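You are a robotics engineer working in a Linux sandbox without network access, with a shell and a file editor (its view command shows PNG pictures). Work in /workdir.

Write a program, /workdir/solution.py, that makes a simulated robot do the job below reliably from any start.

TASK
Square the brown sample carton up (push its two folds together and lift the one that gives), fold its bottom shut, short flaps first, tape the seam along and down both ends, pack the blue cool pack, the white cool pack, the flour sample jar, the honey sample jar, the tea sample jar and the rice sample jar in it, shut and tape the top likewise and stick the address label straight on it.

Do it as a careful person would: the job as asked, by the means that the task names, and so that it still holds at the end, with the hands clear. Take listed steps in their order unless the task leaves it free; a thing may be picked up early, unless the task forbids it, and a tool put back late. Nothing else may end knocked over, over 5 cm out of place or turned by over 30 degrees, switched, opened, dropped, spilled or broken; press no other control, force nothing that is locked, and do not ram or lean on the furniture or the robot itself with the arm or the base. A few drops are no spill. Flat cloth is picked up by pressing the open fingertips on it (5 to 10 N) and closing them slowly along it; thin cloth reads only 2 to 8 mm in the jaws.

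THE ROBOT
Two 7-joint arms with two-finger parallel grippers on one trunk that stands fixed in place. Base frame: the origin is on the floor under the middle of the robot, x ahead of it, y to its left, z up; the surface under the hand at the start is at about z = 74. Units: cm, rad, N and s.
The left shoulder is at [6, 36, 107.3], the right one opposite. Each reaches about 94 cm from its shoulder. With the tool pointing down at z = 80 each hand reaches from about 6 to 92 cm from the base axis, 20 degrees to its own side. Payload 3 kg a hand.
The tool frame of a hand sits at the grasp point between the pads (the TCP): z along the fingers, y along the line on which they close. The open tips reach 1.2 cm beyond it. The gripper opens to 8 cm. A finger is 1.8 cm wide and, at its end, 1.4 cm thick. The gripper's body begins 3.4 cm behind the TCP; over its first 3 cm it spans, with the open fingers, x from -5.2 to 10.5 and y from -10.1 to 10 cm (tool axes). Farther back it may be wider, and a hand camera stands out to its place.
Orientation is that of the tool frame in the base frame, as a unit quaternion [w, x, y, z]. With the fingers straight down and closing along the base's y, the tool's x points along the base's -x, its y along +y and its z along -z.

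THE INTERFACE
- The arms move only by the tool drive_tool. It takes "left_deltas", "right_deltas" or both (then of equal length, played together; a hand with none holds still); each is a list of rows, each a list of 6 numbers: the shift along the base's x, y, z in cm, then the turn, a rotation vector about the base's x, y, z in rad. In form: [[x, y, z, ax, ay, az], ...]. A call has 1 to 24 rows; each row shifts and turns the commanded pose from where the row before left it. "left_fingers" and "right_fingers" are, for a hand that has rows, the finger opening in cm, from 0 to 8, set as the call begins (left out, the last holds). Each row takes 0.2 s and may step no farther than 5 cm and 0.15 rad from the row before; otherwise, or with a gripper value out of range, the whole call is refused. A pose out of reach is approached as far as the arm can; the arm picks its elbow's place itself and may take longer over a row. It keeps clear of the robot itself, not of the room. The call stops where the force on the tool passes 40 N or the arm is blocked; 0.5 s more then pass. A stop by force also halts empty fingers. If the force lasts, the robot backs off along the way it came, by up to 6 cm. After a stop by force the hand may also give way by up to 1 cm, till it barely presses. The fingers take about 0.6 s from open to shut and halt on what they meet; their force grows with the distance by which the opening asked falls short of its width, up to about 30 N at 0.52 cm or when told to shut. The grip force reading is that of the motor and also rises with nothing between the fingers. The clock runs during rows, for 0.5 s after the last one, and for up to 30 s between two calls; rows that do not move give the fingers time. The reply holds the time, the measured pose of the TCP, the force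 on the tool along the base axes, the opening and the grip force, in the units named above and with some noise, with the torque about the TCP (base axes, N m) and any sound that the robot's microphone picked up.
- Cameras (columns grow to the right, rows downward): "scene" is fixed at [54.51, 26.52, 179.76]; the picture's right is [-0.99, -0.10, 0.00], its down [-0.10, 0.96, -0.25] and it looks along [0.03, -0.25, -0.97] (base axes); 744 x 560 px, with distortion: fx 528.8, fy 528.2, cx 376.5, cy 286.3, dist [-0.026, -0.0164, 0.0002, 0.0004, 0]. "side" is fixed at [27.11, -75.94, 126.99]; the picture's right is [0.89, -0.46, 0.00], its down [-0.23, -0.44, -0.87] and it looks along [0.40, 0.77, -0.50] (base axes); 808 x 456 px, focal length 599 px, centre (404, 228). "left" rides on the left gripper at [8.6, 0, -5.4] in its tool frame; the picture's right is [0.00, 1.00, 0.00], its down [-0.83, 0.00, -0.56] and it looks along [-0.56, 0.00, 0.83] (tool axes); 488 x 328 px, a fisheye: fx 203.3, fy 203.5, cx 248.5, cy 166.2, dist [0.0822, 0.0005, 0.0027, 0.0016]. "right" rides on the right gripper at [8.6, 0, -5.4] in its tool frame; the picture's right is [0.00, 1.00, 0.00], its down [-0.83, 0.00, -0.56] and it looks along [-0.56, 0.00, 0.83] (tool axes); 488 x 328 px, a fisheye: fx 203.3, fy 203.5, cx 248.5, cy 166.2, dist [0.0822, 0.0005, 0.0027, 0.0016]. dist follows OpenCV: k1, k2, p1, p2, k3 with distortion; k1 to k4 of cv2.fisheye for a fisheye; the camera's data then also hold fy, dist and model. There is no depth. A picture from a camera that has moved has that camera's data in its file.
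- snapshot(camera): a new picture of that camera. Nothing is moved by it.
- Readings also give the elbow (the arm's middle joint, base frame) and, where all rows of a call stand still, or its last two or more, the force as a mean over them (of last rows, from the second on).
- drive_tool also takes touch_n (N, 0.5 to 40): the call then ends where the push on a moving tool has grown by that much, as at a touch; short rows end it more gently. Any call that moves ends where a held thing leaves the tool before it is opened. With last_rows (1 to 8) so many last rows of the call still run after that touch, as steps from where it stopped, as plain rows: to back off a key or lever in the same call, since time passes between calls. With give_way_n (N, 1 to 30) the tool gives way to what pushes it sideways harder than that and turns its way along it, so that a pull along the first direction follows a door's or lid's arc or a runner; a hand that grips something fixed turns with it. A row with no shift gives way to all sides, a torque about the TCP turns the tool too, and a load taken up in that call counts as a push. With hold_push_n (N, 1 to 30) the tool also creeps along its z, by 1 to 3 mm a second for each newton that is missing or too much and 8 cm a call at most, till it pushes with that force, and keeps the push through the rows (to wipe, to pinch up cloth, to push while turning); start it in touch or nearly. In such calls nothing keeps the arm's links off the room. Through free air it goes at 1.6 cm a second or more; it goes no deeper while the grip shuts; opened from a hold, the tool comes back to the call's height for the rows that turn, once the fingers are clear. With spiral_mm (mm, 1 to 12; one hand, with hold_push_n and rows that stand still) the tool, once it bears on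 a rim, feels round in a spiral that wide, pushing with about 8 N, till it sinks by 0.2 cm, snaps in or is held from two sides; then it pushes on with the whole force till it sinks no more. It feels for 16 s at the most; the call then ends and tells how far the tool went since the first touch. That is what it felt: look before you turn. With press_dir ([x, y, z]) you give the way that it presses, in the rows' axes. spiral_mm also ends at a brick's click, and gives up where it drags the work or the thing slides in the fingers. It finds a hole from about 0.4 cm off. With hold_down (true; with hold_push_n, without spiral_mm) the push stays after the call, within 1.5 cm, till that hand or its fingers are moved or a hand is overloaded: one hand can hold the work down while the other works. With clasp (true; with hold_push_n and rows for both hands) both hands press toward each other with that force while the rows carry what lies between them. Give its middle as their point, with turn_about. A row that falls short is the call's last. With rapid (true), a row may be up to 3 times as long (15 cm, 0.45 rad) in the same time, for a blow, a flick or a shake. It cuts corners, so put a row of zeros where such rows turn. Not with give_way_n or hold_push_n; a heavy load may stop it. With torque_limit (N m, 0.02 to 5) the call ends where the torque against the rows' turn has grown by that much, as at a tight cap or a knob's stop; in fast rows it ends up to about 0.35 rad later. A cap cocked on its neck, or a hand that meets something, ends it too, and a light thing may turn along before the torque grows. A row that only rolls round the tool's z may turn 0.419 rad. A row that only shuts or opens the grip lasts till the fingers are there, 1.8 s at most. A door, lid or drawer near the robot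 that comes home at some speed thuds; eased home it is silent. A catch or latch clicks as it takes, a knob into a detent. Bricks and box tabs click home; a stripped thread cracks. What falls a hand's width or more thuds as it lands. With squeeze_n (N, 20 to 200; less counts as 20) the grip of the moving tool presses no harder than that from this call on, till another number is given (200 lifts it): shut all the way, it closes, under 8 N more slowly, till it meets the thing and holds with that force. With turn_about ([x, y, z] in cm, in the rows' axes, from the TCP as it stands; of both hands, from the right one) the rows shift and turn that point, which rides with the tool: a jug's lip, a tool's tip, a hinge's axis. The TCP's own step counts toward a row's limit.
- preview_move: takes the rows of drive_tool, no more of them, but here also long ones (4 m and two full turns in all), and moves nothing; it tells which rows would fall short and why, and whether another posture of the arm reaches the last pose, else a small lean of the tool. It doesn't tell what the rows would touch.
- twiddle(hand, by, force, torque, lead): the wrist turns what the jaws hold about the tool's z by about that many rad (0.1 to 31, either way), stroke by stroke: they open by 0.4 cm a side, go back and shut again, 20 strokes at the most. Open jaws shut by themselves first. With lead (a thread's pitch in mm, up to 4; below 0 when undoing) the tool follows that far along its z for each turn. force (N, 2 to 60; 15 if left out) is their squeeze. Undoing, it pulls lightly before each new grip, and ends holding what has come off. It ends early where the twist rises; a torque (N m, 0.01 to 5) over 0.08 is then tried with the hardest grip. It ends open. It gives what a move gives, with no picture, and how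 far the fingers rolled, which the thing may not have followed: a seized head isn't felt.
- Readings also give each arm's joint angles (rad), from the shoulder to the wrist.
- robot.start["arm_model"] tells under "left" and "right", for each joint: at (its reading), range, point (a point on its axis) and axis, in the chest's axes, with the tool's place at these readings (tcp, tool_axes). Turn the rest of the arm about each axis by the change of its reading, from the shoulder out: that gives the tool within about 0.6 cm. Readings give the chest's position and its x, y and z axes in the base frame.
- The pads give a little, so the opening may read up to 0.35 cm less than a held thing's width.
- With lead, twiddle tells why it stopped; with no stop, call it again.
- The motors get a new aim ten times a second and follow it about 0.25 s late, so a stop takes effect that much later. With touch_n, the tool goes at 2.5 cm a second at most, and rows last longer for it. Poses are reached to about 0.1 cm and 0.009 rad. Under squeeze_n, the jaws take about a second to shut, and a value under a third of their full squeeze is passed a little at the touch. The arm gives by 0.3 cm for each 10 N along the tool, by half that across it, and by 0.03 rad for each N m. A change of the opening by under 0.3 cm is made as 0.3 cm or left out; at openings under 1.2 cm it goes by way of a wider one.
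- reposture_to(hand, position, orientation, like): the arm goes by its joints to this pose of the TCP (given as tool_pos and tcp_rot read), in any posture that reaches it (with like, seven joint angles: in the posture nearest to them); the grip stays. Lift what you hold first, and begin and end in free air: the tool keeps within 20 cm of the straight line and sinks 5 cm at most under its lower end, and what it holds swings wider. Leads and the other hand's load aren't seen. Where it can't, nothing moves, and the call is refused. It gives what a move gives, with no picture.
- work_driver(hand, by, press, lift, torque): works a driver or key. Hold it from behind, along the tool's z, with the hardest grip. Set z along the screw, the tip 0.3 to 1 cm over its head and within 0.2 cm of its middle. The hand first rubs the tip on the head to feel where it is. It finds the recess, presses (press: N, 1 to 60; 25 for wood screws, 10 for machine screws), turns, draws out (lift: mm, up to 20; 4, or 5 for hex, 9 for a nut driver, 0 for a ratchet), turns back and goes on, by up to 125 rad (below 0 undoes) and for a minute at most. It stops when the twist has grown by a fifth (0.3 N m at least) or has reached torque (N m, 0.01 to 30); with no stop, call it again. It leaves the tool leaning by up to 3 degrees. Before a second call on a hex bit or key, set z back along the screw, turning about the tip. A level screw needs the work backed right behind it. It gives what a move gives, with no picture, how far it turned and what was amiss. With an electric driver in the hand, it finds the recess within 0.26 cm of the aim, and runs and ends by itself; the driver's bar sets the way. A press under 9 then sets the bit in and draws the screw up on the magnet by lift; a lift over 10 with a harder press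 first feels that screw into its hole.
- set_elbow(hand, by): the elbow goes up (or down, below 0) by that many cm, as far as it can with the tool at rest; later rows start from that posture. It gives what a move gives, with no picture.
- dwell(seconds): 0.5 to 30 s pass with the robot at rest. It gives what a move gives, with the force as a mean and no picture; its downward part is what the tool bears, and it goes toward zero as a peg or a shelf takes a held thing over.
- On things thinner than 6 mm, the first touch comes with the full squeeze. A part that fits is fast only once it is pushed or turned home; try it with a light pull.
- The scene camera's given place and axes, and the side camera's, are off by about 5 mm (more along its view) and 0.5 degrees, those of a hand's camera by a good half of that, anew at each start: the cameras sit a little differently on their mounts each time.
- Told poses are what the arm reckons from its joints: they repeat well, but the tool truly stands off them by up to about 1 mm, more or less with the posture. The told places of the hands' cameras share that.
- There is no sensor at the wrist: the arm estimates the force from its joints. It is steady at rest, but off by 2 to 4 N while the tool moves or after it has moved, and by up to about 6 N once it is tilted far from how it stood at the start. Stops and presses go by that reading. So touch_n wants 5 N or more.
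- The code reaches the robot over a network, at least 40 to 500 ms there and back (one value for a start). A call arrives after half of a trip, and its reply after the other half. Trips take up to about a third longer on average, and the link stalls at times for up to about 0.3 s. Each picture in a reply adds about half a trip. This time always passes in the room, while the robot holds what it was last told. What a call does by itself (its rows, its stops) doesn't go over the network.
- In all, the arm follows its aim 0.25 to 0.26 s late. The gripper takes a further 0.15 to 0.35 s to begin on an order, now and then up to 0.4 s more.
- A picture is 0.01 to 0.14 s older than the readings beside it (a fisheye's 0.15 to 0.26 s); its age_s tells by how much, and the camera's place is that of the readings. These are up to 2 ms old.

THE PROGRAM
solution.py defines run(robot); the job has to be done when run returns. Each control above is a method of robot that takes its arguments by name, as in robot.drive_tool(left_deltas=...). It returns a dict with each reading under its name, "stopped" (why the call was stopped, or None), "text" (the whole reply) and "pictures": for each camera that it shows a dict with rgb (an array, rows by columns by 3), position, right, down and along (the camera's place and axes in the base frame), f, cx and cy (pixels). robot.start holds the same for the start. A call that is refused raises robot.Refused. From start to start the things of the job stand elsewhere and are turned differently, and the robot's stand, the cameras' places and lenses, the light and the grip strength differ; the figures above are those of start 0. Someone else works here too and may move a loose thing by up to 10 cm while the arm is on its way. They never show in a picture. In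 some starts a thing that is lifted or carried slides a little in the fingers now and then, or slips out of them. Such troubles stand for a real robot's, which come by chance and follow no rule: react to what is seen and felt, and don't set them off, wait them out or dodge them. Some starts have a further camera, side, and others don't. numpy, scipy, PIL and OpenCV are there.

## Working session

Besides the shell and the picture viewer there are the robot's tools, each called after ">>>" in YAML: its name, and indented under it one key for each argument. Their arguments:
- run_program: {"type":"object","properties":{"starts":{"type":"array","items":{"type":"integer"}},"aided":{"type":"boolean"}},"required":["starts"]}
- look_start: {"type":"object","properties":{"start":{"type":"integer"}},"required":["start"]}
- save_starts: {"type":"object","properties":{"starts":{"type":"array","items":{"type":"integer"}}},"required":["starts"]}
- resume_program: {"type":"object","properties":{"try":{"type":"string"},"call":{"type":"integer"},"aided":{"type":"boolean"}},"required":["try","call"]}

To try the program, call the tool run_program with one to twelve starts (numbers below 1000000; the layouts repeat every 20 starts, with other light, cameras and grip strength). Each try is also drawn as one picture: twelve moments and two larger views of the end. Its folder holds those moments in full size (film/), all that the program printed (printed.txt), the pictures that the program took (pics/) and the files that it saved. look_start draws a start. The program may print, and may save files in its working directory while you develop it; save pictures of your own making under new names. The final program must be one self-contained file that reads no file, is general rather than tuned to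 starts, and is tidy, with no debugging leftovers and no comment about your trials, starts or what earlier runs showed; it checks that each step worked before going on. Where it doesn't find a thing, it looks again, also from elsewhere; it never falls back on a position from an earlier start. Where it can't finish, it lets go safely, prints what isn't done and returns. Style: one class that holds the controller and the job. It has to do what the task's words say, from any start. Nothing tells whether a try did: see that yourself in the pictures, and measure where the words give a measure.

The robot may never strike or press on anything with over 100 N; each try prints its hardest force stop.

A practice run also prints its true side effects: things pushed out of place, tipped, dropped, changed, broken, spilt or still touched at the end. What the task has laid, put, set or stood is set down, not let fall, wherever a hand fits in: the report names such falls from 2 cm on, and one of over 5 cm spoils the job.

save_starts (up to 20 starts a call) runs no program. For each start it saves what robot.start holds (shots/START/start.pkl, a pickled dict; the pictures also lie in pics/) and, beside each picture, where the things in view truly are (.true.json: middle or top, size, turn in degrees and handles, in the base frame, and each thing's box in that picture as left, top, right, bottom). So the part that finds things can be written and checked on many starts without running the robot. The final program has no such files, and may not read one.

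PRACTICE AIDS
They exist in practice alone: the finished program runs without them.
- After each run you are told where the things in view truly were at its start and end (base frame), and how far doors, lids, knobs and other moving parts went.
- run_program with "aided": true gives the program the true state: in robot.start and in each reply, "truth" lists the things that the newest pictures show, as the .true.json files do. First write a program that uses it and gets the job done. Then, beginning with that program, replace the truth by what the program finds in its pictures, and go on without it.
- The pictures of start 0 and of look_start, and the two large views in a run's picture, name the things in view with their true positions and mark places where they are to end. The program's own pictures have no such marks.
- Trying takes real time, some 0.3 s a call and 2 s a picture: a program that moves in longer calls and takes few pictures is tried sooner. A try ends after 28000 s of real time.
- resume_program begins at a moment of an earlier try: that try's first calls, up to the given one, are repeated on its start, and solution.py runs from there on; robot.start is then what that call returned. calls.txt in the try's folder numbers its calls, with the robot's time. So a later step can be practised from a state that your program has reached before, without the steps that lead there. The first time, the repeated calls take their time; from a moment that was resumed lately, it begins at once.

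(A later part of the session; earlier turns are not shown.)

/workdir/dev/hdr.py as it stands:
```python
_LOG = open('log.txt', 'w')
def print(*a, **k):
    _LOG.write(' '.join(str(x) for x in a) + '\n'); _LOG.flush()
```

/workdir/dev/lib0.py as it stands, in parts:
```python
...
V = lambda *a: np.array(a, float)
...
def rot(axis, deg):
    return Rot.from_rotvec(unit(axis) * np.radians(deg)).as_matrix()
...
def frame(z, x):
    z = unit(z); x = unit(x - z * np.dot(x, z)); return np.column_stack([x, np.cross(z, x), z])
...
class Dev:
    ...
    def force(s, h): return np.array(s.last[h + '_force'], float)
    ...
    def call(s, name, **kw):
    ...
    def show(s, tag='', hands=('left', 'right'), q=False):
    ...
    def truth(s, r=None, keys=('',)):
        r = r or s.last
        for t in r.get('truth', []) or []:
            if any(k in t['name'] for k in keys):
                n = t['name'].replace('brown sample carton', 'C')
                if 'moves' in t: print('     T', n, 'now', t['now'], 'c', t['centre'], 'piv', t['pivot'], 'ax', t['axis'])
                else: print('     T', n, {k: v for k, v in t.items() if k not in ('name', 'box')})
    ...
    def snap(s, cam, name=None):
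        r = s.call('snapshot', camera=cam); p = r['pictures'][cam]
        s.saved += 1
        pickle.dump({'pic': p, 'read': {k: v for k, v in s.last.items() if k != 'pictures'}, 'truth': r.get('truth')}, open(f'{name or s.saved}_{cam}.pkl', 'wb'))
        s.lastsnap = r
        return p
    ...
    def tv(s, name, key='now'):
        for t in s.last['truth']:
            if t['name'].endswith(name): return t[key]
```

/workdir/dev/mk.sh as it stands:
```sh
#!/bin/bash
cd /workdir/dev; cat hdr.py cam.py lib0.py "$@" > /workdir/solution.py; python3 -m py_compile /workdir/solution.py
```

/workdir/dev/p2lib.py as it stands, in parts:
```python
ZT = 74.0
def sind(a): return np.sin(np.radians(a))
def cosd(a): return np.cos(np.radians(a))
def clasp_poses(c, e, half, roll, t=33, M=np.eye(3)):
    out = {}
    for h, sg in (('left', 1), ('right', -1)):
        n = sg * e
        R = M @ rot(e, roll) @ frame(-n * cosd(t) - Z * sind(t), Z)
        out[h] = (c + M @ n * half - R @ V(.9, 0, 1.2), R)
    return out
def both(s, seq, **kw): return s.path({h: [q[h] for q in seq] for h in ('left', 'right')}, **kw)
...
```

View /workdir/v/leaf.png

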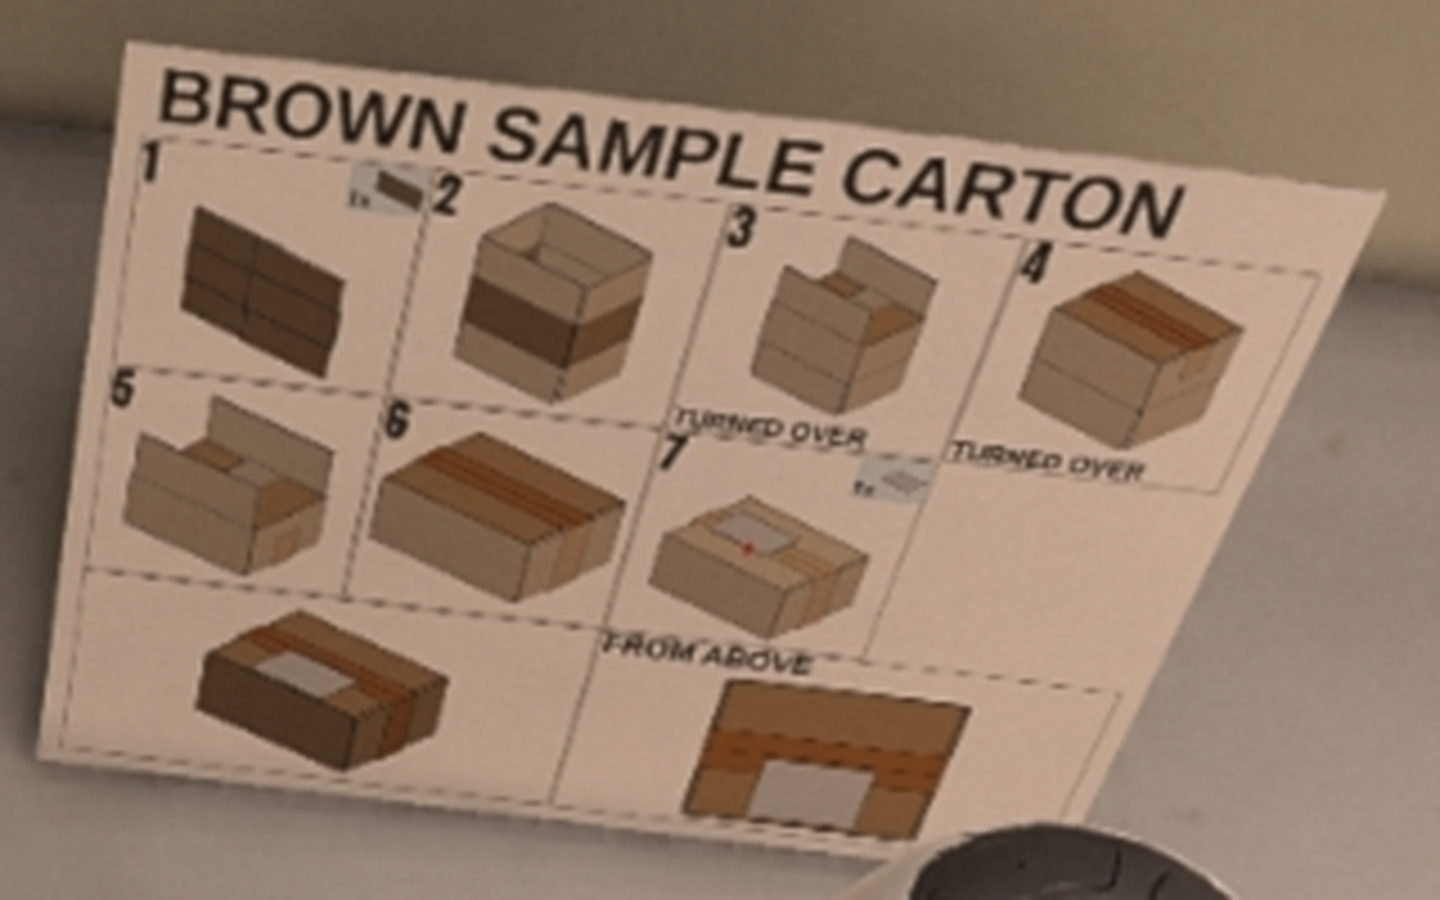

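View /workdir/start0/pics/000_scene.png

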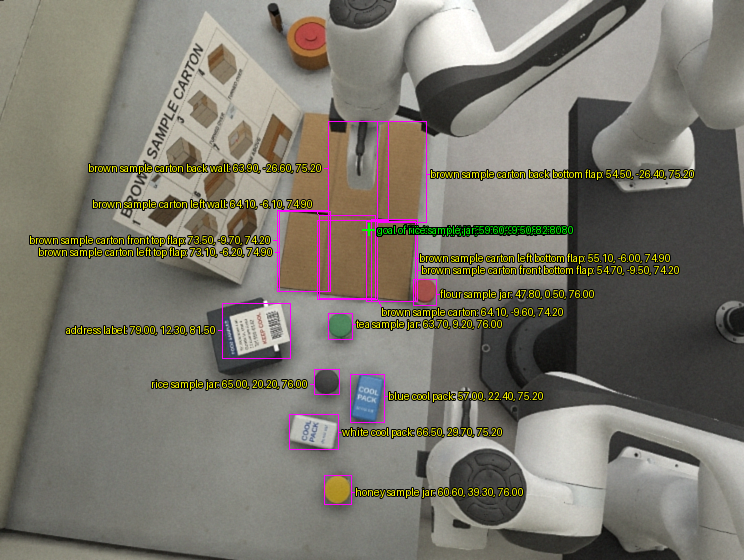

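```bash
cd /workdir/dev; cat p2lib.py p2.py; cat g2.py; cat cam.py; cat kin.py; ls /workdir/runs
```

```text
ZT = 74.0
def sind(a): return np.sin(np.radians(a))
def cosd(a): return np.cos(np.radians(a))
def clasp_poses(c, e, half, roll, t=33, M=np.eye(3)):
    out = {}
    for h, sg in (('left', 1), ('right', -1)):
        n = sg * e
        R = M @ rot(e, roll) @ frame(-n * cosd(t) - Z * sind(t), Z)
        out[h] = (c + M @ n * half - R @ V(.9, 0, 1.2), R)
    return out
def both(s, seq, **kw): return s.path({h: [q[h] for q in seq] for h in ('left', 'right')}, **kw)
def clasp(s, c, e, half, roll, w=5, want=7):
    both(s, [clasp_poses(c + 14 * Z, e, half + 4, roll), clasp_poses(c, e, half + 2.5, roll)], fingers={'left': w, 'right': w}, tag='near')
    f = lambda: (s.force('left') - s.force('right')) @ e / 2
    half += .5; both(s, [clasp_poses(c, e, half, roll)] * 2, step=1, quiet=True); f0 = -1
    for i in range(8):
        half -= .25; both(s, [clasp_poses(c, e, half, roll)] * 2, tag=f'half{half}')
        if f() - f0 > want: break
    return half
ZT = 74.0
def sind(a): return np.sin(np.radians(a))
def cosd(a): return np.cos(np.radians(a))
def clasp_poses(c, e, half, roll, t=33, M=np.eye(3)):
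    out = {}
    for h, sg in (('left', 1), ('right', -1)):
        n = sg * e
        R = M @ rot(e, roll) @ frame(-n * cosd(t) - Z * sind(t), Z)
        out[h] = (c + M @ n * half - R @ V(.9, 0, 1.2), R)
    return out
def both(s, seq, **kw): return s.path({h: [q[h] for q in seq] for h in ('left', 'right')}, **kw)
def clasp(s, c, e, half, roll, w=5, want=7):
    both(s, [clasp_poses(c + 14 * Z, e, half + 4, roll), clasp_poses(c, e, half + 2.5, roll)], fingers={'left': w, 'right': w}, tag='near')
    f = lambda: (s.force('left') - s.force('right')) @ e / 2
    half += .5; both(s, [clasp_poses(c, e, half, roll)] * 2, step=1, quiet=True); f0 = -1
    for i in range(8):
        half -= .25; both(s, [clasp_poses(c, e, half, roll)] * 2, tag=f'half{half}')
        if f() - f0 > want: break
    return half
def run(robot):
    s = Dev(robot); s.keys = ('lw', 'rw', 'kw')
    s.call('dwell', seconds=20); s.show('held')
    p, R = s.cmd['right']; th = 134
    s.path({'right': [(p + 17 * ((cosd(th) - cosd(n)) * Y + (sind(n) - sind(th)) * Z) + .5 * Z, R) for n in np.linspace(th, 85, 8)] + [(V(58, -36, 100), R)]}, step=2, tag='released')
    s.snap('side'); s.show()
    th = s.tv('right wall'); b = np.array(s.tv('carton', 'centre'))
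    c = V(b[0], b[1] - 10 * cosd(th), 84.5)
    half = clasp(s, c, Y, 12.35, -30)
    s.snap('side')
    seq = []
    for a in np.linspace(0, 90, 10):
        low = 14 * sind(a) + 8.85 * cosd(a)
        mid = V(np.interp(a, [0, 90], [c[0], 56]), np.interp(a, [0, 90], [c[1], -14]), ZT + low + 1.5)
        seq.append(clasp_poses(mid + rot(Y, a) @ V(0, 0, 1.65), Y, half, -30 + a))
    both(s, seq[:5], step=2, tag='half'); both(s, seq[5:], step=2, tag='up'); s.show(q=True); s.snap('side')
    c = mid + V(1.65, 0, -1.5)
    both(s, [clasp_poses(c, Y, half, 60)], step=.5, tag='down')
    both(s, [clasp_poses(c, Y, half + 3, 60)], step=.5, tag='open')
    both(s, [clasp_poses(c + 15 * Z, Y, half + 9, 0)], tag='away')
    s.keys = None; s.snap('side'); s.snap('scene'); s.show(); s.truth(keys=('carton',))
def run(robot):
    s = Dev(robot); s.keys = ()
    def gt(tag=''):
        for t in s.last['truth']:
            if 'gun' in t['name'] or 'tape' in t['name']:
                p, R = s.pos('right'), s.ori('right')
                print('   G', tag, t['name'], 'in tool c', (R.T @ (np.array(t['centre']) - p)).round(2), 'h', (R.T @ (np.array(t['handles'][0]) - p)).round(2) if 'handles' in t else t, 'T', s.last['right_wrist_torque'])
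    u = rot(Z, 10) @ X; v = np.cross(Z, u); h = V(60.9, -52.1, 76.9) - 9.28 * u - 1.81 * v
    beta = 30
    R = rot(v, -beta) @ frame(-Z, -u)
    p = h + 3.0 * u
    G = np.column_stack([u, v, Z]); Rg = G.T @ R; pg = G.T @ (p - h)
    def gun(roller, al, sd=-X):
        a = np.radians(al); uu = -np.cos(a) * sd - np.sin(a) * Z; vv = -np.sin(a) * sd + np.cos(a) * Z
        M = np.column_stack([uu, vv, np.cross(uu, vv)])
        return roller + M @ (pg - V(23.26, -3.08, 0)), M @ Rg
    RL = rot(X, -35) @ frame(-Z, Y)
    s.go('left', V(60, -8, 90), RL, w=0)
    s.go('left', V(60, -8, 77.5), RL)
    s.go('left', V(60, -8, 74), RL, touch_n=8)
    s.path({'right': [gun(V(70, -25, 78), 30)]}, step=2); s.snap('left'); gt()
    for z in (77, 76.6, 76.3, 76, 75.7):
        s.path({'right': [gun(V(70, -25, z), 30)]}, step=.5, tag=f'z{z}'); gt()
    s.snap('left')
    for x in (69, 67, 63, 58):
        s.path({'right': [gun(V(x, -25, 75.7), 30)]}, step=.5, tag=f'x{x}'); gt()
    s.snap('left'); s.snap('scene')
    for al in (40, 50, 60, 70, 80, 90):
        s.path({'right': [gun(V(58, -25, 75.9), al)]}, turn=.05, tag=f'al{al}'); gt(); s.snap('left')
    s.path({'right': [gun(V(56, -25, 80), 90)]}, step=.5, tag=f'up'); gt(); s.snap('left'); s.snap('scene')
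import numpy as np, cv2, pickle, json
def project(c, P):
    P = np.asarray(P, float); d = P - np.asarray(c['position'])
    x, y, z = d @ np.asarray(c['right']), d @ np.asarray(c['down']), d @ np.asarray(c['along'])
    k = c.get('dist'); fy = c.get('fy', c['f'])
    if c.get('model') == 'fisheye':
        r = np.hypot(x, y) + 1e-9; t = np.arctan2(r, z); t2 = t * t
        td = t * (1 + t2 * (k[0] + t2 * (k[1] + t2 * (k[2] + t2 * k[3])))); u, v = td * x / r, td * y / r
    else:
        u, v = x / z, y / z
        if k is not None:
            r2 = u * u + v * v; g = 1 + r2 * (k[0] + r2 * (k[1] + r2 * k[4]))
            u, v = u * g + 2 * k[2] * u * v + k[3] * (r2 + 2 * u * u), v * g + k[2] * (r2 + 2 * v * v) + 2 * k[3] * u * v
    return np.stack([c['f'] * u + c['cx'], fy * v + c['cy']], -1)
def ray(c, uv):
    uv = np.asarray(uv, float); k = c.get('dist')
    u, v = (uv[..., 0] - c['cx']) / c['f'], (uv[..., 1] - c['cy']) / c.get('fy', c['f'])
    if c.get('model') == 'fisheye':
        td = np.hypot(u, v) + 1e-9; t = td.copy()
        for _ in range(20):
            t2 = t * t; t = td / (1 + t2 * (k[0] + t2 * (k[1] + t2 * (k[2] + t2 * k[3]))))
        x, y, z = np.sin(t) * u / td, np.sin(t) * v / td, np.cos(t)
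    else:
        x, y = u, v
        if k is not None:
            for _ in range(10):
                r2 = x * x + y * y; g = 1 + r2 * (k[0] + r2 * (k[1] + r2 * k[4]))
                x, y = (u - 2 * k[2] * x * y - k[3] * (r2 + 2 * x * x)) / g, (v - k[2] * (r2 + 2 * y * y) - 2 * k[3] * x * y) / g
        z = np.ones_like(x)
    d = x[..., None] * np.asarray(c['right']) + y[..., None] * np.asarray(c['down']) + z[..., None] * np.asarray(c['along'])
    return d / np.linalg.norm(d, axis=-1, keepdims=True)
def on_z(c, uv, z):
    d = ray(c, uv); p = np.asarray(c['position']); return p + d * ((z - p[2]) / d[..., 2])[..., None]
def ortho(c, o, ex, ey, nx, ny, res):
    """picture of the plane o + i*res*ex + j*res*ey"""
    i, j = np.meshgrid(np.arange(nx) * res, np.arange(ny) * res)
    P = np.asarray(o, float) + i[..., None] * np.asarray(ex, float) + j[..., None] * np.asarray(ey, float)
    uv = project(c, P).astype(np.float32)
    return cv2.remap(c['rgb'], uv[..., 0], uv[..., 1], cv2.INTER_CUBIC)
def triang(obs):
    A = np.zeros((3, 3)); b = np.zeros(3)
    for c, uv in obs:
        d = ray(c, np.array(uv, float)); M = np.eye(3) - np.outer(d, d); A += M; b += M @ np.asarray(c['position'])
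    return np.linalg.solve(A, b)
def loadpic(path):
    if path.endswith('.pkl'): return pickle.load(open(path, 'rb'))['pic']
    c = json.load(open(path.replace('.png', '.json'))); c['rgb'] = cv2.imread(path)[..., ::-1].copy(); return c
def save(path, rgb): cv2.imwrite(path, np.ascontiguousarray(rgb[..., ::-1]))
import numpy as np
from scipy.spatial.transform import Rotation as Rot
class Arm:
    def __init__(s, m, chest=(0, 0, 107.3)):
        s.at = np.array(m['at']); s.lo, s.hi = np.array(m['range']).T
        s.pt = np.array(m['point']) + chest; s.ax = np.array(m['axis']); s.ax /= np.linalg.norm(s.ax, axis=1)[:, None]
        s.tcp = np.array(m['tcp']) + chest; s.R = np.array(m['tool_axes']).T
    def fk(s, q):
        R = np.eye(3); t = np.zeros(3); P = []; A = []
        for i in range(7):
            P.append(R @ s.pt[i] + t); A.append(R @ s.ax[i])
            a = s.ax[i]; K = np.array([[0, -a[2], a[1]], [a[2], 0, -a[0]], [-a[1], a[0], 0]]); d = q[i] - s.at[i]
            Ri = np.eye(3) + np.sin(d) * K + (1 - np.cos(d)) * K @ K
            t = t + R @ (s.pt[i] - Ri @ s.pt[i]); R = R @ Ri
        return R @ s.tcp + t, R @ s.R, np.array(P), np.array(A)
    def ik(s, p, R, q, n=60, center=0.0):
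        q = np.array(q, float)
        for it in range(n):
            p0, R0, P, A = s.fk(q)
            e = np.r_[(p - p0) / 30, Rot.from_matrix(R @ R0.T).as_rotvec()]
            if np.linalg.norm(e) < 2e-4 and (not center or it > 15): break
            J = np.vstack([np.cross(A, p0 - P).T / 30, A.T])
            m = (2 * q - s.lo - s.hi) / (s.hi - s.lo); w = 1 / (1 + 20 * m ** 8)
            Jw = J * w; Ji = Jw.T @ np.linalg.inv(Jw @ J.T + 1e-4 * np.eye(6))
            dq = Ji @ e
            if center: dq += (np.eye(7) - Ji @ J) @ (-center * m ** 5)
            dq *= min(1, .3 / np.abs(dq).max()); q = np.clip(q + dq, s.lo + .01, s.hi - .01)
        return q, np.linalg.norm(e)
    def margin(s, q): return np.minimum(q - s.lo, s.hi - q)
    def follow(s, poses, q, center=0.2):
        p0, R0 = s.fk(q)[:2]; out = []
        for p, R in poses:
            rv = Rot.from_matrix(R @ R0.T).as_rotvec(); n = int(max(np.linalg.norm(p - p0) / 6, np.linalg.norm(rv) / .25)) + 1
            for k in range(1, n + 1): q, e = s.ik(p0 + (p - p0) * k / n, Rot.from_rotvec(rv * k / n).as_matrix() @ R0, q, center=center)
            out.append((q, e)); p0, R0 = p, R
        return out
002_start2
003_start9
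004_start9
005_start9
006_start9
007_start9
008_start9
009_start9
010_start9
011_start9
012_start9
013_start9
014_start9
015_start9
016_start9
017_start9
018_start9
019_start9
020_start9
021_start9
```

```bash
cd /workdir/dev; ./lg 220 2 40; ./lg 220 1 40; cat ../runs/020_start9/calls.txt | tail -25 | cut -c1-150
```

```text
/workdir/runs/020_start9/
[1] 63s held L[57.95,9.75,100.89] F[-2,-1,2] w3.99 R[58.01,-18.21,88.36] F[2,-2,0] w7.99 C[58.1,-21.6,74.2]y-90t0 kw=46 lw=134 rw=134
[2] 68s released R[57.98,-36.08,99.88] F[0,-1,0] w7.99 C[58.1,-21.5,74.2]y-90t0 kw=87 lw=93 rw=93
[3] 68s  L[57.95,9.73,100.88] F[-1,0,1] w3.99 R[57.98,-36.08,99.88] F[0,-1,0] w7.99 C[58.1,-21.5,74.2]y-90t0 kw=87 lw=93 rw=93
[5] 74s near L[58.18,-4.66,84.4] F[-1,-1,3] w5.02 R[58.23,-37.27,84.33] F[-1,-1,0] w5.02 C[58.1,-21.5,74.2]y-90t0 lw=93 rw=93
[7] 76s half12.6 L[58.22,-6.93,84.36] F[-1,0,3] w5.02 R[58.26,-35.05,84.29] F[-1,0,-1] w5.02 C[58.1,-21.5,74.2]y-90t0 kw=87 lw=93 rw=93
[8] 77s half12.35 L[58.22,-7.12,84.34] F[0,0,3] w5.02 R[58.25,-34.77,84.3] F[0,-2,0] w5.02 C[58.1,-21.2,74.2]y-91t0 kw=88 lw=92 rw=92
[9] 78s half12.1 L[58.26,-7.18,84.33] F[0,4,2] w5.02 R[58.24,-34.81,84.33] F[0,-5,0] w5.02 C[58.1,-21.2,74.2]y-91t0 kw=88 lw=92 rw=92
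[10] 79s half11.85 L[58.36,-7.16,84.26] F[0,7,3] w5.02 R[58.19,-34.81,84.39] F[-1,-9,0] w5.02 C[58.1,-21.2,74.2]y-91t0 kw=88 lw=92 rw=92
[12] 82s half L[58.26,-4.45,92.45] F[-1,2,2] w5.02 R[58.3,-31.28,92.39] F[0,-4,-1] w5.02 C[57.6,-20.8,75.4]y-88t6 kw=75 lw=105 rw=105
[13] 84s up L[57.58,-0.64,89.43] F[0,-1,2] w5.02 R[57.72,-27.28,89.59] F[1,-4,3] w4.95 C[55.6,-23.5,75.3]y-87t5 kw=45 lw=135 rw=135
[13] 84s  L[57.58,-0.64,89.43] F[0,-1,2] w5.02 q[0.0,0.8,0.4,1.7,1.0,1.3,1.9] R[57.72,-27.28,89.59] F[1,-4,3] w4.95 q[0.0,0.7,-0.2,1.8,1.0,1.8,1.6] C[55.6,-23.5,75.3]y-87t5 kw=45 lw=135 rw=135
[15] 86s down L[57.66,-0.33,87.77] F[0,4,1] w5.05 R[57.78,-27.22,88.51] F[1,-3,16] w4.79 C[55.7,-23.7,74.7]y-87t2 kw=45 lw=135 rw=135
[16] 87s open L[57.56,2.35,87.92] F[1,-1,4] w5.02 R[57.65,-30.3,87.87] F[1,-2,-1] w5.02 C[55.6,-23.7,74.2]y-87t0 kw=55 lw=125 rw=125
[17] 90s away L[57.68,8.34,102.74] F[0,0,3] w5.02 R[57.71,-36.37,102.76] F[0,-1,-1] w5.02 C[55.7,-23.6,74.2]y-87t0 kw=86 lw=94 rw=94
[19] 90s  L[57.68,8.34,102.74] F[0,0,3] w5.02 R[57.71,-36.37,102.76] F[0,-1,-1] w5.02 C[55.7,-23.6,74.2]y-87t0 kb=0 kt=0 kw=86 lw=94 rb=0 rt=0 rw=94
     T C {'centre': [55.7, -23.6, 74.2], 'size': [24.0, 10.1, 0.4], 'yaw': -87.0, 'tilt': 0, 'foot_top_z': [74.0, 74.3]}
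     T C inside {'top': [51.3, -23.8, 82.8], 'size': [22.8, 15.8], 'yaw': -87.0}
     T C back wall now 86.0 c [55.6, -22.3, 91.5] piv [56.4, -34.3, 91.3] ax [-1.0, -0.06, 0.0]
     T C back top flap now 0.0 c [65.0, -21.8, 91.5] piv [60.7, -22.0, 91.5] ax [-0.06, 1.0, 0.0]
     T C right wall now 94.0 c [56.4, -35.1, 82.9] piv [56.4, -35.5, 74.3] ax [-1.0, -0.06, 0.0]
     T C back bottom flap now 0.0 c [46.3, -22.9, 91.5] piv [50.6, -22.6, 91.5] ax [0.06, -1.0, 0.0]
     T C right top flap now 0.0 c [65.4, -34.6, 82.8] piv [61.1, -34.8, 82.8] ax [0.0, 0.07, 1.0]
     T C right bottom flap now 0.0 c [47.4, -35.7, 82.8] piv [51.7, -35.4, 82.8] ax [0.0, -0.07, -1.0]
     T C left wall now 94.0 c [54.9, -10.8, 82.8] piv [54.9, -10.4, 91.3] ax [-1.0, -0.06, 0.0]
/workdir/runs/021_start9/
[1] 80s still L[58.36,-7.18,84.29] F[0,7,3] w5.02 R[58.19,-34.77,84.41] F[0,-9,0] w5.02 C[58.1,-21.2,74.2]y-91t0 lw=92 rw=92
[2] 81s up L[58.35,-7.17,84.77] F[-1,9,3] w5.02 R[58.24,-34.78,84.84] F[-1,-9,0] w5.02 C[58.1,-21.2,74.2]y-91t0 lw=92 rw=92
[3] 82s up L[58.31,-7.16,85.29] F[1,7,1] w5.02 R[58.28,-34.78,85.36] F[0,-9,0] w5.02 C[58.1,-21.2,74.2]y-91t0 lw=92 rw=92
[4] 83s up L[58.32,-7.16,85.76] F[-1,7,2] w5.02 R[58.25,-34.8,85.89] F[0,-9,1] w5.02 C[58.1,-21.2,74.2]y-91t0 lw=91 rw=91
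[5] 84s up L[58.32,-7.16,86.26] F[0,8,2] w5.02 R[58.22,-34.79,86.32] F[0,-10,1] w5.02 C[58.1,-21.2,74.2]y-91t0 lw=91 rw=91
[6] 85s in L[58.42,-7.15,86.26] F[0,13,2] w5.02 R[58.22,-34.77,86.4] F[0,-14,1] w5.02 C[58.1,-21.2,74.2]y-91t0 lw=91 rw=91
[7] 86s in L[58.48,-7.18,86.22] F[0,17,2] w5.02 R[58.24,-34.76,86.46] F[0,-18,1] w5.02 C[58.1,-21.2,74.2]y-91t0 lw=91 rw=91
[8] 86s in L[58.53,-7.2,86.15] F[0,21,2] w5.02 R[58.26,-34.76,86.44] F[-1,-22,1] w5.02 C[58.1,-21.2,74.2]y-91t0 lw=91 rw=91
[9] 88s up L[58.57,-7.2,87.22] F[0,20,1] w5.02 R[58.31,-34.77,87.37] F[-1,-22,1] w5.02 C[58.1,-21.2,74.2]y-91t0 lw=91 rw=91
[10] 89s up L[58.52,-7.19,88.16] F[1,19,0] w5.02 R[58.24,-34.77,88.36] F[-2,-22,1] w5.02 C[58.1,-21.3,74.2]y-91t0 lw=92 rw=92
[11] 91s up L[58.52,-7.18,89.15] F[2,20,1] w5.02 R[58.28,-34.76,89.43] F[-2,-23,1] w5.02 C[58.1,-21.4,74.2]y-91t0 lw=92 rw=92
35 37.9 s drive_tool
36 38.8 s drive_tool
37 39.8 s drive_tool
38 40.8 s drive_tool
39 41.7 s drive_tool
40 42.7 s drive_tool
41 63.2 s dwell
42 67.6 s drive_tool
43 67.6 s snapshot
44 73.0 s drive_tool
45 74.2 s drive_tool
46 75.4 s drive_tool
47 76.4 s drive_tool
48 77.4 s drive_tool
49 78.3 s drive_tool
50 79.3 s drive_tool
51 79.3 s snapshot
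52 81.8 s drive_tool
53 84.4 s drive_tool
54 84.4 s snapshot
55 85.6 s drive_tool
56 87.4 s drive_tool
57 89.7 s drive_tool
58 89.8 s snapshot
59 89.9 s snapshot
```

```bash
cd /workdir/dev; cat > f1.py <<'E'
def run(robot):
    s = Dev(robot); s.keys = ('lw',)
    def poses(c, half, t, pt, cam):
        out = {}
        for h, sg in (('left', 1), ('right', -1)):
            n = sg * Y
            R = frame(-n * cosd(t) - Z * sind(t), Z * cosd(t) - n * sind(t)) if cam > 0 else frame(-n * cosd(t) - Z * sind(t), -Z * cosd(t) + n * sind(t))
            out[h] = (c + n * half - R @ pt, R)
        return out
    def test(name, t, w, z, pt, cam=1, **kw):
        b = np.array(s.tv('carton', 'centre')); th = s.tv('right wall'); c = V(b[0], b[1] - (z - 74) * cosd(th), z)
        P = lambda c, half: poses(c, half, t, pt, cam)
        both(s, [P(V(c[0], c[1], 98), 17), P(c, 14)], fingers={'left': w, 'right': w}, tag=name)
        f = lambda: (s.force('left') - s.force('right')) @ Y / 2
        half = 12.8
        for i in range(8):
            half -= .25; both(s, [P(c, half)] * 2, quiet=True)
            if f() > 7: break
        s.show(f'half {half:.2f}')
        both(s, [P(c + 1.5 * Z, half)] * 2, step=.5, tag='lift')
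        s.call('dwell', seconds=2); s.show('wait')
        s.snap('side', name)
        both(s, [P(c, half)] * 2, step=.5, quiet=True)
        both(s, [P(c, half + 2), P(V(c[0], c[1], 98), 17)], tag='off')
    test('flat_shut', 0, 0, 85, V(0, 0, 1.2))
    test('flat_open', 0, 5, 85, V(0, 0, 1.2))
    test('shut20', 20, 0, 85, V(.9, 0, 1.2))
    test('side', 88, 5, 88.5, V(-.9, 0, 1.2), cam=-1)
E
./mk.sh p2lib.py f1.py
```

```text
(no output)
```

>>> resume_program:
  try: "020_start9"
  call: 43
  aided: true

```text
start 9: the program ran to its end; ended at 126 s after 39 calls; force stops 0; side effects: none; picture: runs/022_start9/film.png
truly, at the start (base frame, cm): brown sample carton middle [59.0, -8.5, 74.2], turned -90.0 degrees; blue cool pack middle [45.9, 35.7, 75.2], turned -120.0 degrees; brown sample carton inside top [54.5, -8.5, 82.8], turned -90.0 degrees; white cool pack middle [57.3, 36.7, 75.2], turned -44.0 degrees; flour sample jar middle [48.5, 10.0, 76.0], turned -102.0 degrees; honey sample jar middle [44.9, 18.2, 76.0], turned 13.0 degrees; tea sample jar middle [57.0, 10.0, 76.0], turned -75.0 degrees; rice sample jar middle [44.9, 26.5, 76.0], turned 106.0 degrees; address label middle [72.0, 16.5, 81.5], turned -90.0 degrees; brown sample carton left bottom flap middle [50.0, -5.0, 74.9], turned to 0.0 degrees (shut 90.0, open 0.0); brown sample carton front bottom flap middle [49.6, -8.5, 74.2], turned to 0.0 degrees (shut 90.0, open 0.0); brown sample carton left wall middle [59.0, -5.0, 74.9], turned to 2.0 degrees (shut 90.0, open 0.0); brown sample carton back bottom flap middle [49.6, -25.5, 75.2], turned to 0.0 degrees (shut 90.0, open 0.0); brown sample carton left top flap middle [68.0, -5.0, 74.9], turned to 0.0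 degrees (shut 90.0, open 0.0); brown sample carton back wall middle [59.0, -25.5, 75.2], turned to 178.0 degrees (shut 90.0, open 0.0); brown sample carton front top flap middle [68.4, -8.5, 74.2], turned to 0.0 degrees (shut 90.0, open 0.0)
truly, at the end (base frame, cm): brown sample carton middle [58.0, -20.8, 74.2], turned -90.0 degrees; blue cool pack middle [45.9, 35.7, 75.2], turned -120.0 degrees; brown sample carton inside top [53.6, -20.8, 82.8], turned -90.0 degrees; white cool pack middle [57.3, 36.7, 75.2], turned -44.0 degrees; flour sample jar middle [48.5, 10.0, 76.0], turned -102.0 degrees; honey sample jar middle [44.9, 18.2, 76.0], turned 13.0 degrees; tea sample jar middle [57.1, 12.0, 76.0], turned -76.0 degrees; rice sample jar middle [44.9, 26.5, 76.0], turned 106.0 degrees; address label middle [72.0, 16.5, 81.5], turned -90.0 degrees; brown sample carton left wall middle [58.1, -8.7, 82.9], turned to 89.8 degrees (shut 90.0, open 0.0); brown sample carton right wall middle [58.0, -33.0, 82.9], turned to 89.8 degrees (shut 90.0, open 0.0); brown sample carton left top flap middle [67.1, -8.7, 82.9], turned to -0.0 degrees (shut 90.0, open 0.0); brown sample carton left bottom flap middle [49.1, -8.7, 82.9], turned to -0.0 degrees (shut 90.0, open 0.0); brown sample carton right top flap middle [67.0, -33.1, 82.8], turned to 0.0 degrees (shut 90.0, open 0.0); brown sample carton back wall middle [58.0, -20.9, 91.5], turned to 90.2 degrees (shut 90.0, open 0.0); brown sample carton right bottom flap middle [49.0, -33.0, 82.8], turned to 0.0 degrees (shut 90.0, open 0.0)
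truly, parts that move: brown sample carton left bottom flap turns from 90 (shut) to 0 (open) degrees: 0 at the start, 0 to 0 on the way, -0 at the end; brown sample carton front bottom flap turns from 90 (shut) to 0 (open) degrees: 0 at the start, 0 to 0 on the way, 0 at the end; brown sample carton left wall turns from 90 (shut) to 0 (open) degrees: 2 at the start, 2 to 134.5 on the way, 89.8 at the end; brown sample carton back bottom flap turns from 90 (shut) to 0 (open) degrees: 0 at the start, 0 to 0 on the way, 0 at the end; brown sample carton left top flap turns from 90 (shut) to 0 (open) degrees: 0 at the start, 0 to 0 on the way, -0 at the end; brown sample carton back wall turns from 90 (shut) to 0 (open) degrees: 178 at the start, 45.5 to 178 on the way, 90.2 at the end; brown sample carton front top flap turns from 90 (shut) to 0 (open) degrees: 0 at the start, 0 to 0 on the way, 0 at the end; brown sample carton right wall turns from 90 (shut) to 0 (open) degrees: 134.5 at the start, 89.3 to 134.5 on the way, 89.8 at the end
```

```bash
cd /workdir/dev; ./lg 200
```

```text
/workdir/runs/022_start9/
[2] 75s flat_shut L[58.22,-5.77,84.9] F[0,-2,3] w0.00 R[58.24,-36.03,84.95] F[0,-3,0] w0.00 C[58.1,-21.5,74.2]y-90t0 lw=93
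[5] 78s half 12.05 L[58.35,-7.39,84.85] F[0,6,6] w0.00 R[58.32,-34.53,84.88] F[0,-10,1] w0.00 C[58.1,-21.3,74.2]y-90t0 lw=92
[6] 79s lift L[58.29,-7.38,86.26] F[0,5,2] w0.00 R[58.29,-34.48,86.38] F[0,-9,-1] w0.00 C[58.1,-20.9,75.6]y-90t0 lw=90
[7] 82s wait L[58.29,-7.38,86.26] F[0,4,2] w0.00 R[58.29,-34.48,86.38] F[0,-9,-1] w0.00 C[58.1,-20.9,75.6]y-90t0 lw=90
[10] 84s off L[58.21,-2.75,97.8] F[0,-2,2] w0.00 R[58.2,-39.06,97.9] F[0,-2,0] w0.00 C[58.1,-20.9,74.2]y-90t0 lw=90
[11] 87s flat_open L[58.17,-5.82,84.84] F[0,-1,4] w5.02 R[58.22,-36.03,85.01] F[0,-1,0] w5.02 C[58.1,-20.9,74.2]y-90t0 lw=90
[14] 90s half 12.05 L[58.24,-7.41,84.87] F[0,7,4] w5.05 R[58.28,-34.52,84.94] F[1,-8,-2] w5.02 C[58.1,-20.9,74.2]y-90t0 lw=90
[15] 91s lift L[58.27,-7.39,86.25] F[0,6,1] w5.05 R[58.27,-34.49,86.42] F[0,-10,-2] w5.02 C[58.1,-20.9,75.6]y-90t0 lw=90
[16] 93s wait L[58.27,-7.39,86.24] F[0,6,1] w5.05 R[58.26,-34.49,86.42] F[0,-10,-2] w5.02 C[58.1,-20.9,75.6]y-90t0 lw=90
[19] 97s off L[58.26,-2.77,97.91] F[1,-4,2] w5.02 R[58.28,-39.05,97.88] F[0,-2,-1] w5.02 C[58.0,-20.9,74.2]y-90t0 lw=90
[20] 99s shut20 L[58.14,-5.57,84.46] F[0,-1,4] w0.00 R[58.13,-36.34,84.56] F[0,-1,1] w0.00 C[58.0,-20.9,74.2]y-90t0 lw=90
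[24] 102s half 11.80 L[58.35,-7.21,84.41] F[-1,8,4] w0.00 R[58.21,-34.73,84.57] F[0,-12,0] w0.00 C[58.0,-20.9,74.2]y-90t0 lw=90
[25] 104s lift L[58.29,-7.19,85.86] F[0,9,2] w0.00 R[58.21,-34.71,86.04] F[0,-12,-1] w0.00 C[58.0,-20.9,74.2]y-90t0 lw=90
[26] 106s wait L[58.29,-7.18,85.87] F[0,9,2] w0.00 R[58.21,-34.71,86.04] F[0,-12,-1] w0.00 C[58.0,-20.9,74.2]y-90t0 lw=90
[29] 109s off L[58.17,-2.49,97.34] F[-1,-1,2] w0.00 R[58.14,-39.32,97.41] F[0,-1,-1] w0.00 C[58.0,-20.9,74.2]y-90t0 lw=90
[31] 116s side L[58.12,-6.14,89.46] F[0,0,2] w4.98 R[58.14,-35.76,89.49] F[2,-1,0] w4.98 C[58.0,-20.9,74.2]y-90t0 lw=90
[34] 119s half 12.05 L[58.24,-7.66,89.45] F[-1,10,3] w4.98 R[58.25,-34.22,89.46] F[2,-9,-1] w4.98 C[58.1,-20.9,74.2]y-90t0 lw=90
[35] 120s lift L[58.18,-7.66,90.77] F[-3,10,0] w4.98 R[58.16,-34.22,90.99] F[2,-10,-1] w4.98 C[58.0,-20.9,75.6]y-90t0 lw=89
[36] 123s wait L[58.19,-7.66,90.77] F[-3,10,0] w4.98 R[58.16,-34.21,90.99] F[2,-10,-1] w4.98 C[58.1,-20.9,75.6]y-90t0 lw=89
[39] 126s off L[58.11,-3.03,98.84] F[-1,-1,1] w4.98 R[58.18,-38.89,98.87] F[1,-2,-1] w4.98 C[58.0,-20.8,74.2]y-90t0 lw=90
```

```bash
cd /workdir/dev
cat > f1.py <<'E'
def run(robot):
    s = Dev(robot); s.keys = ('lw',)
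    def poses(c, half, t, pt, roll):
        out = {}
        for h, sg in (('left', 1), ('right', -1)):
            n = sg * Y
            z = -n * cosd(t) - Z * sind(t)
            R = rot(z * -sg, roll) @ frame(z, Z)
            out[h] = (c + n * half - R @ pt(sg), R)
        return out
    def test(name, t, w, z, pt, roll=0, **kw):
        b = np.array(s.tv('carton', 'centre')); th = s.tv('right wall'); c = V(b[0], b[1] - (z - 74) * cosd(th), z)
        P = lambda c, half: poses(c, half, t, pt, roll)
        both(s, [P(V(c[0], c[1], 95), 15), P(c, 13.2)], fingers={'left': w, 'right': w}, quiet=True)
        f = lambda: (s.force('left') - s.force('right')) @ Y / 2
        half = 12.55
        for i in range(8):
            half -= .25; both(s, [P(c, half)] * 2, quiet=True)
            if f() > 7: break
        both(s, [P(c + 1.5 * Z, half)] * 2, step=.5, tag=f'{name} {half:.2f}')
        both(s, [P(c, half)] * 2 + [P(c, half + 2)], step=.5, quiet=True)
    test('t5', 5, 3, 86, lambda sg: V(.9, 0, 1.2))
    test('t9', 9, 3, 86, lambda sg: V(.9, 0, 1.2))
    test('t14', 14, 3, 86, lambda sg: V(.9, 0, 1.2))
    test('y10', 10, 0, 88.5, lambda sg: V(0, -sg * 1.4, 1.2), 90)
    test('y30', 30, 0, 88.5, lambda sg: V(0, -sg * 1.4, 1.2), 90)
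    test('y60', 60, 0, 89, lambda sg: V(0, -sg * 1.4, 1.2), 90)
E
python3 - <<'E'
import numpy as np
exec(open('lib0.py').read()); exec(open('p2lib.py').read())
for sg in (1,-1):
    z=-sg*Y*cosd(30)-Z*sind(30); R=rot(z*-sg,90)@frame(z,Z); print(sg,R[:,0],R@V(0,-sg,0))
E
./mk.sh p2lib.py f1.py
```

```text
1 [ 1. -0.  0.] [ 0.    0.5  -0.87]
-1 [1. 0. 0.] [ 0.   -0.5  -0.87]
```

```bash
cd /workdir/dev; sed -i 's/-sg \* 1.4/sg * 1.4/' f1.py; ./mk.sh p2lib.py f1.py
```

```text
(no output)
```

>>> resume_program:
  try: "020_start9"
  call: 43
  aided: true

```text
start 9: the program ran to its end; ended at 123 s after 46 calls; force stops 0; side effects: out carton right is still touched; out carton left is still touched; picture: runs/023_start9/film.png
truly, at the start (base frame, cm): brown sample carton middle [59.0, -8.5, 74.2], turned -90.0 degrees; blue cool pack middle [45.9, 35.7, 75.2], turned -120.0 degrees; brown sample carton inside top [54.5, -8.5, 82.8], turned -90.0 degrees; white cool pack middle [57.3, 36.7, 75.2], turned -44.0 degrees; flour sample jar middle [48.5, 10.0, 76.0], turned -102.0 degrees; honey sample jar middle [44.9, 18.2, 76.0], turned 13.0 degrees; tea sample jar middle [57.0, 10.0, 76.0], turned -75.0 degrees; rice sample jar middle [44.9, 26.5, 76.0], turned 106.0 degrees; address label middle [72.0, 16.5, 81.5], turned -90.0 degrees; brown sample carton left bottom flap middle [50.0, -5.0, 74.9], turned to 0.0 degrees (shut 90.0, open 0.0); brown sample carton front bottom flap middle [49.6, -8.5, 74.2], turned to 0.0 degrees (shut 90.0, open 0.0); brown sample carton left wall middle [59.0, -5.0, 74.9], turned to 2.0 degrees (shut 90.0, open 0.0); brown sample carton back bottom flap middle [49.6, -25.5, 75.2], turned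 to 0.0 degrees (shut 90.0, open 0.0); brown sample carton left top flap middle [68.0, -5.0, 74.9], turned to 0.0 degrees (shut 90.0, open 0.0); brown sample carton back wall middle [59.0, -25.5, 75.2], turned to 178.0 degrees (shut 90.0, open 0.0); brown sample carton front top flap middle [68.4, -8.5, 74.2], turned to 0.0 degrees (shut 90.0, open 0.0)
truly, at the end (base frame, cm): brown sample carton middle [58.0, -19.6, 74.3], turned -91.0 degrees; blue cool pack middle [45.9, 35.7, 75.2], turned -120.0 degrees; white cool pack middle [57.3, 36.7, 75.2], turned -44.0 degrees; flour sample jar middle [48.5, 10.0, 76.0], turned -102.0 degrees; honey sample jar middle [44.9, 18.2, 76.0], turned 13.0 degrees; tea sample jar middle [57.1, 12.0, 76.0], turned -76.0 degrees; rice sample jar middle [44.9, 26.5, 76.0], turned 106.0 degrees; address label middle [72.0, 16.5, 81.5], turned -90.0 degrees; brown sample carton left wall middle [58.2, -7.0, 83.0], turned to 92.6 degrees (shut 90.0, open 0.0); brown sample carton right wall middle [57.8, -31.3, 83.1], turned to 92.6 degrees (shut 90.0, open 0.0); brown sample carton left bottom flap middle [49.2, -6.8, 82.9], turned to -0.0 degrees (shut 90.0, open 0.0); brown sample carton left top flap middle [67.2, -7.1, 83.0], turned to -0.0 degrees (shut 90.0, open 0.0); brown sample carton right top flap middle [66.8, -31.5, 83.1], turned to 0.0 degrees (shut 90.0, open 0.0); brown sample carton right bottom flap middle [48.8, -31.2, 83.0], turned to 0.0 degrees (shut 90.0, open 0.0); brown sample carton back wall middle [57.9, -18.7, 91.7], turned to 87.4 degrees (shut 90.0, open 0.0); brown sample carton back bottom flap middle [48.6, -18.6, 91.6], turned to 0.0 degrees (shut 90.0, open 0.0)
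truly, parts that move: brown sample carton left bottom flap turns from 90 (shut) to 0 (open) degrees: 0 at the start, 0 to 0 on the way, -0 at the end; brown sample carton front bottom flap turns from 90 (shut) to 0 (open) degrees: 0 at the start, 0 to 0 on the way, 0 at the end; brown sample carton left wall turns from 90 (shut) to 0 (open) degrees: 2 at the start, 2 to 134.5 on the way, 92.6 at the end; brown sample carton back bottom flap turns from 90 (shut) to 0 (open) degrees: 0 at the start, 0 to 0 on the way, 0 at the end; brown sample carton left top flap turns from 90 (shut) to 0 (open) degrees: 0 at the start, 0 to 0 on the way, -0 at the end; brown sample carton back wall turns from 90 (shut) to 0 (open) degrees: 178 at the start, 45.5 to 178 on the way, 87.4 at the end; brown sample carton front top flap turns from 90 (shut) to 0 (open) degrees: 0 at the start, 0 to 0 on the way, 0 at the end; brown sample carton right wall turns from 90 (shut) to 0 (open) degrees: 134.5 at the start, 92.1 to 134.5 on the way, 92.6 at the end
```

```bash
cd /workdir/dev; ./lg 200
```

```text
/workdir/runs/023_start9/
[5] 78s t5 12.05 L[58.26,-7.13,86.51] F[0,4,2] w3.00 R[58.3,-34.36,86.63] F[0,-7,0] w3.00 C[58.1,-21.4,75.6]y-90t0 lw=93
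[11] 86s t9 11.80 L[58.32,-7.08,86.57] F[0,9,1] w3.00 R[58.3,-34.38,86.74] F[0,-12,0] w3.00 C[58.2,-21.4,75.6]y-90t0 lw=93
[17] 94s t14 11.80 L[58.4,-6.92,86.7] F[0,9,2] w3.00 R[58.35,-34.34,86.93] F[0,-12,-1] w3.00 C[58.3,-21.2,75.6]y-90t0 lw=93
[23] 104s y10 11.80 L[58.4,-6.68,88.76] F[0,6,1] w0.00 R[58.27,-34.04,88.82] F[-1,-10,-2] w0.00 C[58.3,-21.0,75.7]y-90t0 lw=92
[34] 114s y30 10.55 L[58.03,-5.12,87.89] F[0,5,4] w0.00 R[58.22,-32.94,88.15] F[0,-7,-1] w0.00 C[58.2,-20.5,74.3]y-90t0 lw=96
     | left hand out of reach,approached as far as the arm can: row 1 (row 1: joint 7 at its end (1 is at the shoulder); short by 0.4 cm and 0.035 rad)
[45] 122s y60 10.55 L[57.9,-5.18,88.03] F[-1,4,2] w0.00 R[58.12,-33.03,89.58] F[-1,-8,-2] w0.00 C[58.0,-19.9,74.4]y-90t1 lw=93
     | left hand out of reach,approached as far as the arm can: row 1 (row 1: joint 7 at its end (1 is at the shoulder); short by 0.4 cm and 0.105 rad)
```

```bash
cd /workdir/dev
cat > p3lib.py <<'E'
def cpose(s):
    """carton frame from truth: centre of walls, long axis e, 'bottom' direction b"""
    r = s.call('snapshot', camera='side')
    T = {t['name'].replace('brown sample carton', '').strip(): t for t in r['truth']}
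    return T
def turn_over(s, c, e, half, mid0, mid1, lows, a0=-45, a1=45, t=10, w=3, want=7):
    """c clasp point, mid0 tube middle now, mid1 place (x,y) after, lows=(half height now, half height after)"""
    P = lambda c, half, roll: clasp_poses(c, e, half, roll, t)
    both(s, [P(c + 10 * Z, half + 4, a0), P(c, half + 1.2, a0)], fingers={'left': w, 'right': w}, tag='near')
    f = lambda: (s.force('left') - s.force('right')) @ e / 2
    half += .2
    for i in range(8):
        half -= .25; both(s, [P(c, half, a0)] * 2, quiet=True)
        if f() > want: break
    s.show(f'clasped {half:.2f}')
    seq = []
    for a in np.linspace(0, a1 - a0, 10):
        k = a / (a1 - a0); low = lows[1] * abs(sind(a)) + lows[0] * abs(cosd(a))
        mid = np.r_[mid0[:2] * (1 - k) + np.asarray(mid1) * k, ZT + low + 1.2]
        seq.append(P(mid + rot(e, a) @ (c - mid0), half, a0 + a))
    both(s, seq, step=2, tag='turned'); s.show(q=True)
    c = mid + rot(e, a) @ (c - mid0) - 1.2 * Z
    both(s, [P(c, half, a1)] * 2, step=.5, tag='down')
    both(s, [P(c, half + 2, a1)], step=.7, tag='open')
    return c
def flap_pose(c, n, half, th, r, phi, side):
    """shut finger end on the outer face of a flap hinged at c + n*half, folded by th"""
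    d = Z * cosd(th) - n * sind(th); o = n * cosd(th) + Z * sind(th)
    R = frame(-n * sind(phi) - Z * cosd(phi), side)
    tip = c + n * half + r * d + o * (.35 + 1.4 * abs(sind(90 - phi - th)))
    return tip - 1.2 * R[:, 2], R
E
cat > p3.py <<'E'
def run(robot):
    s = Dev(robot); s.keys = ('lw', 'lb', 'rb', 'fb', 'kb')
    b = np.array(s.tv('carton', 'centre')); th = s.tv('right wall')
    mid = V(b[0], b[1] - 8.5 * cosd(th), ZT + 8.85)
    c = V(b[0] - 2, b[1] - 14 * cosd(th), 88.3)
    turn_over(s, c, Y, 12.35, mid, (56, -18), (8.85, 13.75))
    s.snap('side'); s.show(); s.truth(s.lastsnap, keys=('carton',))
    c = V(56 + 2.9, -18, ZT + 18.7)
    def P(th, out=0, r=3.5):
        phi = np.interp(th, [50, 90, 130], [55, 35, 18])
        return {h: flap_pose(c, sg * Y, 12 + out, th, r, phi, -X) for h, sg in (('left', 1), ('right', -1))}
    both(s, [P(0, 7), P(0, 2)], fingers={'left': 0, 'right': 0}, tag='ready')
    for th in (0, 10, 20, 30, 45, 60, 75, 90, 100, 110, 120, 128):
        both(s, [P(th)] * 2, step=1, tag=f'th{th}')
        if th in (45, 90): s.snap('side')
    s.snap('side')
    for k in range(3): s.call('dwell', seconds=5); s.show('held')
    both(s, [P(t) for t in (110, 90, 70, 50)] + [P(50, 6)], step=1.5, tag='off')
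    s.snap('side'); s.call('dwell', seconds=3); s.show()
E
./mk.sh p2lib.py p3lib.py p3.py
```

```text
(no output)
```

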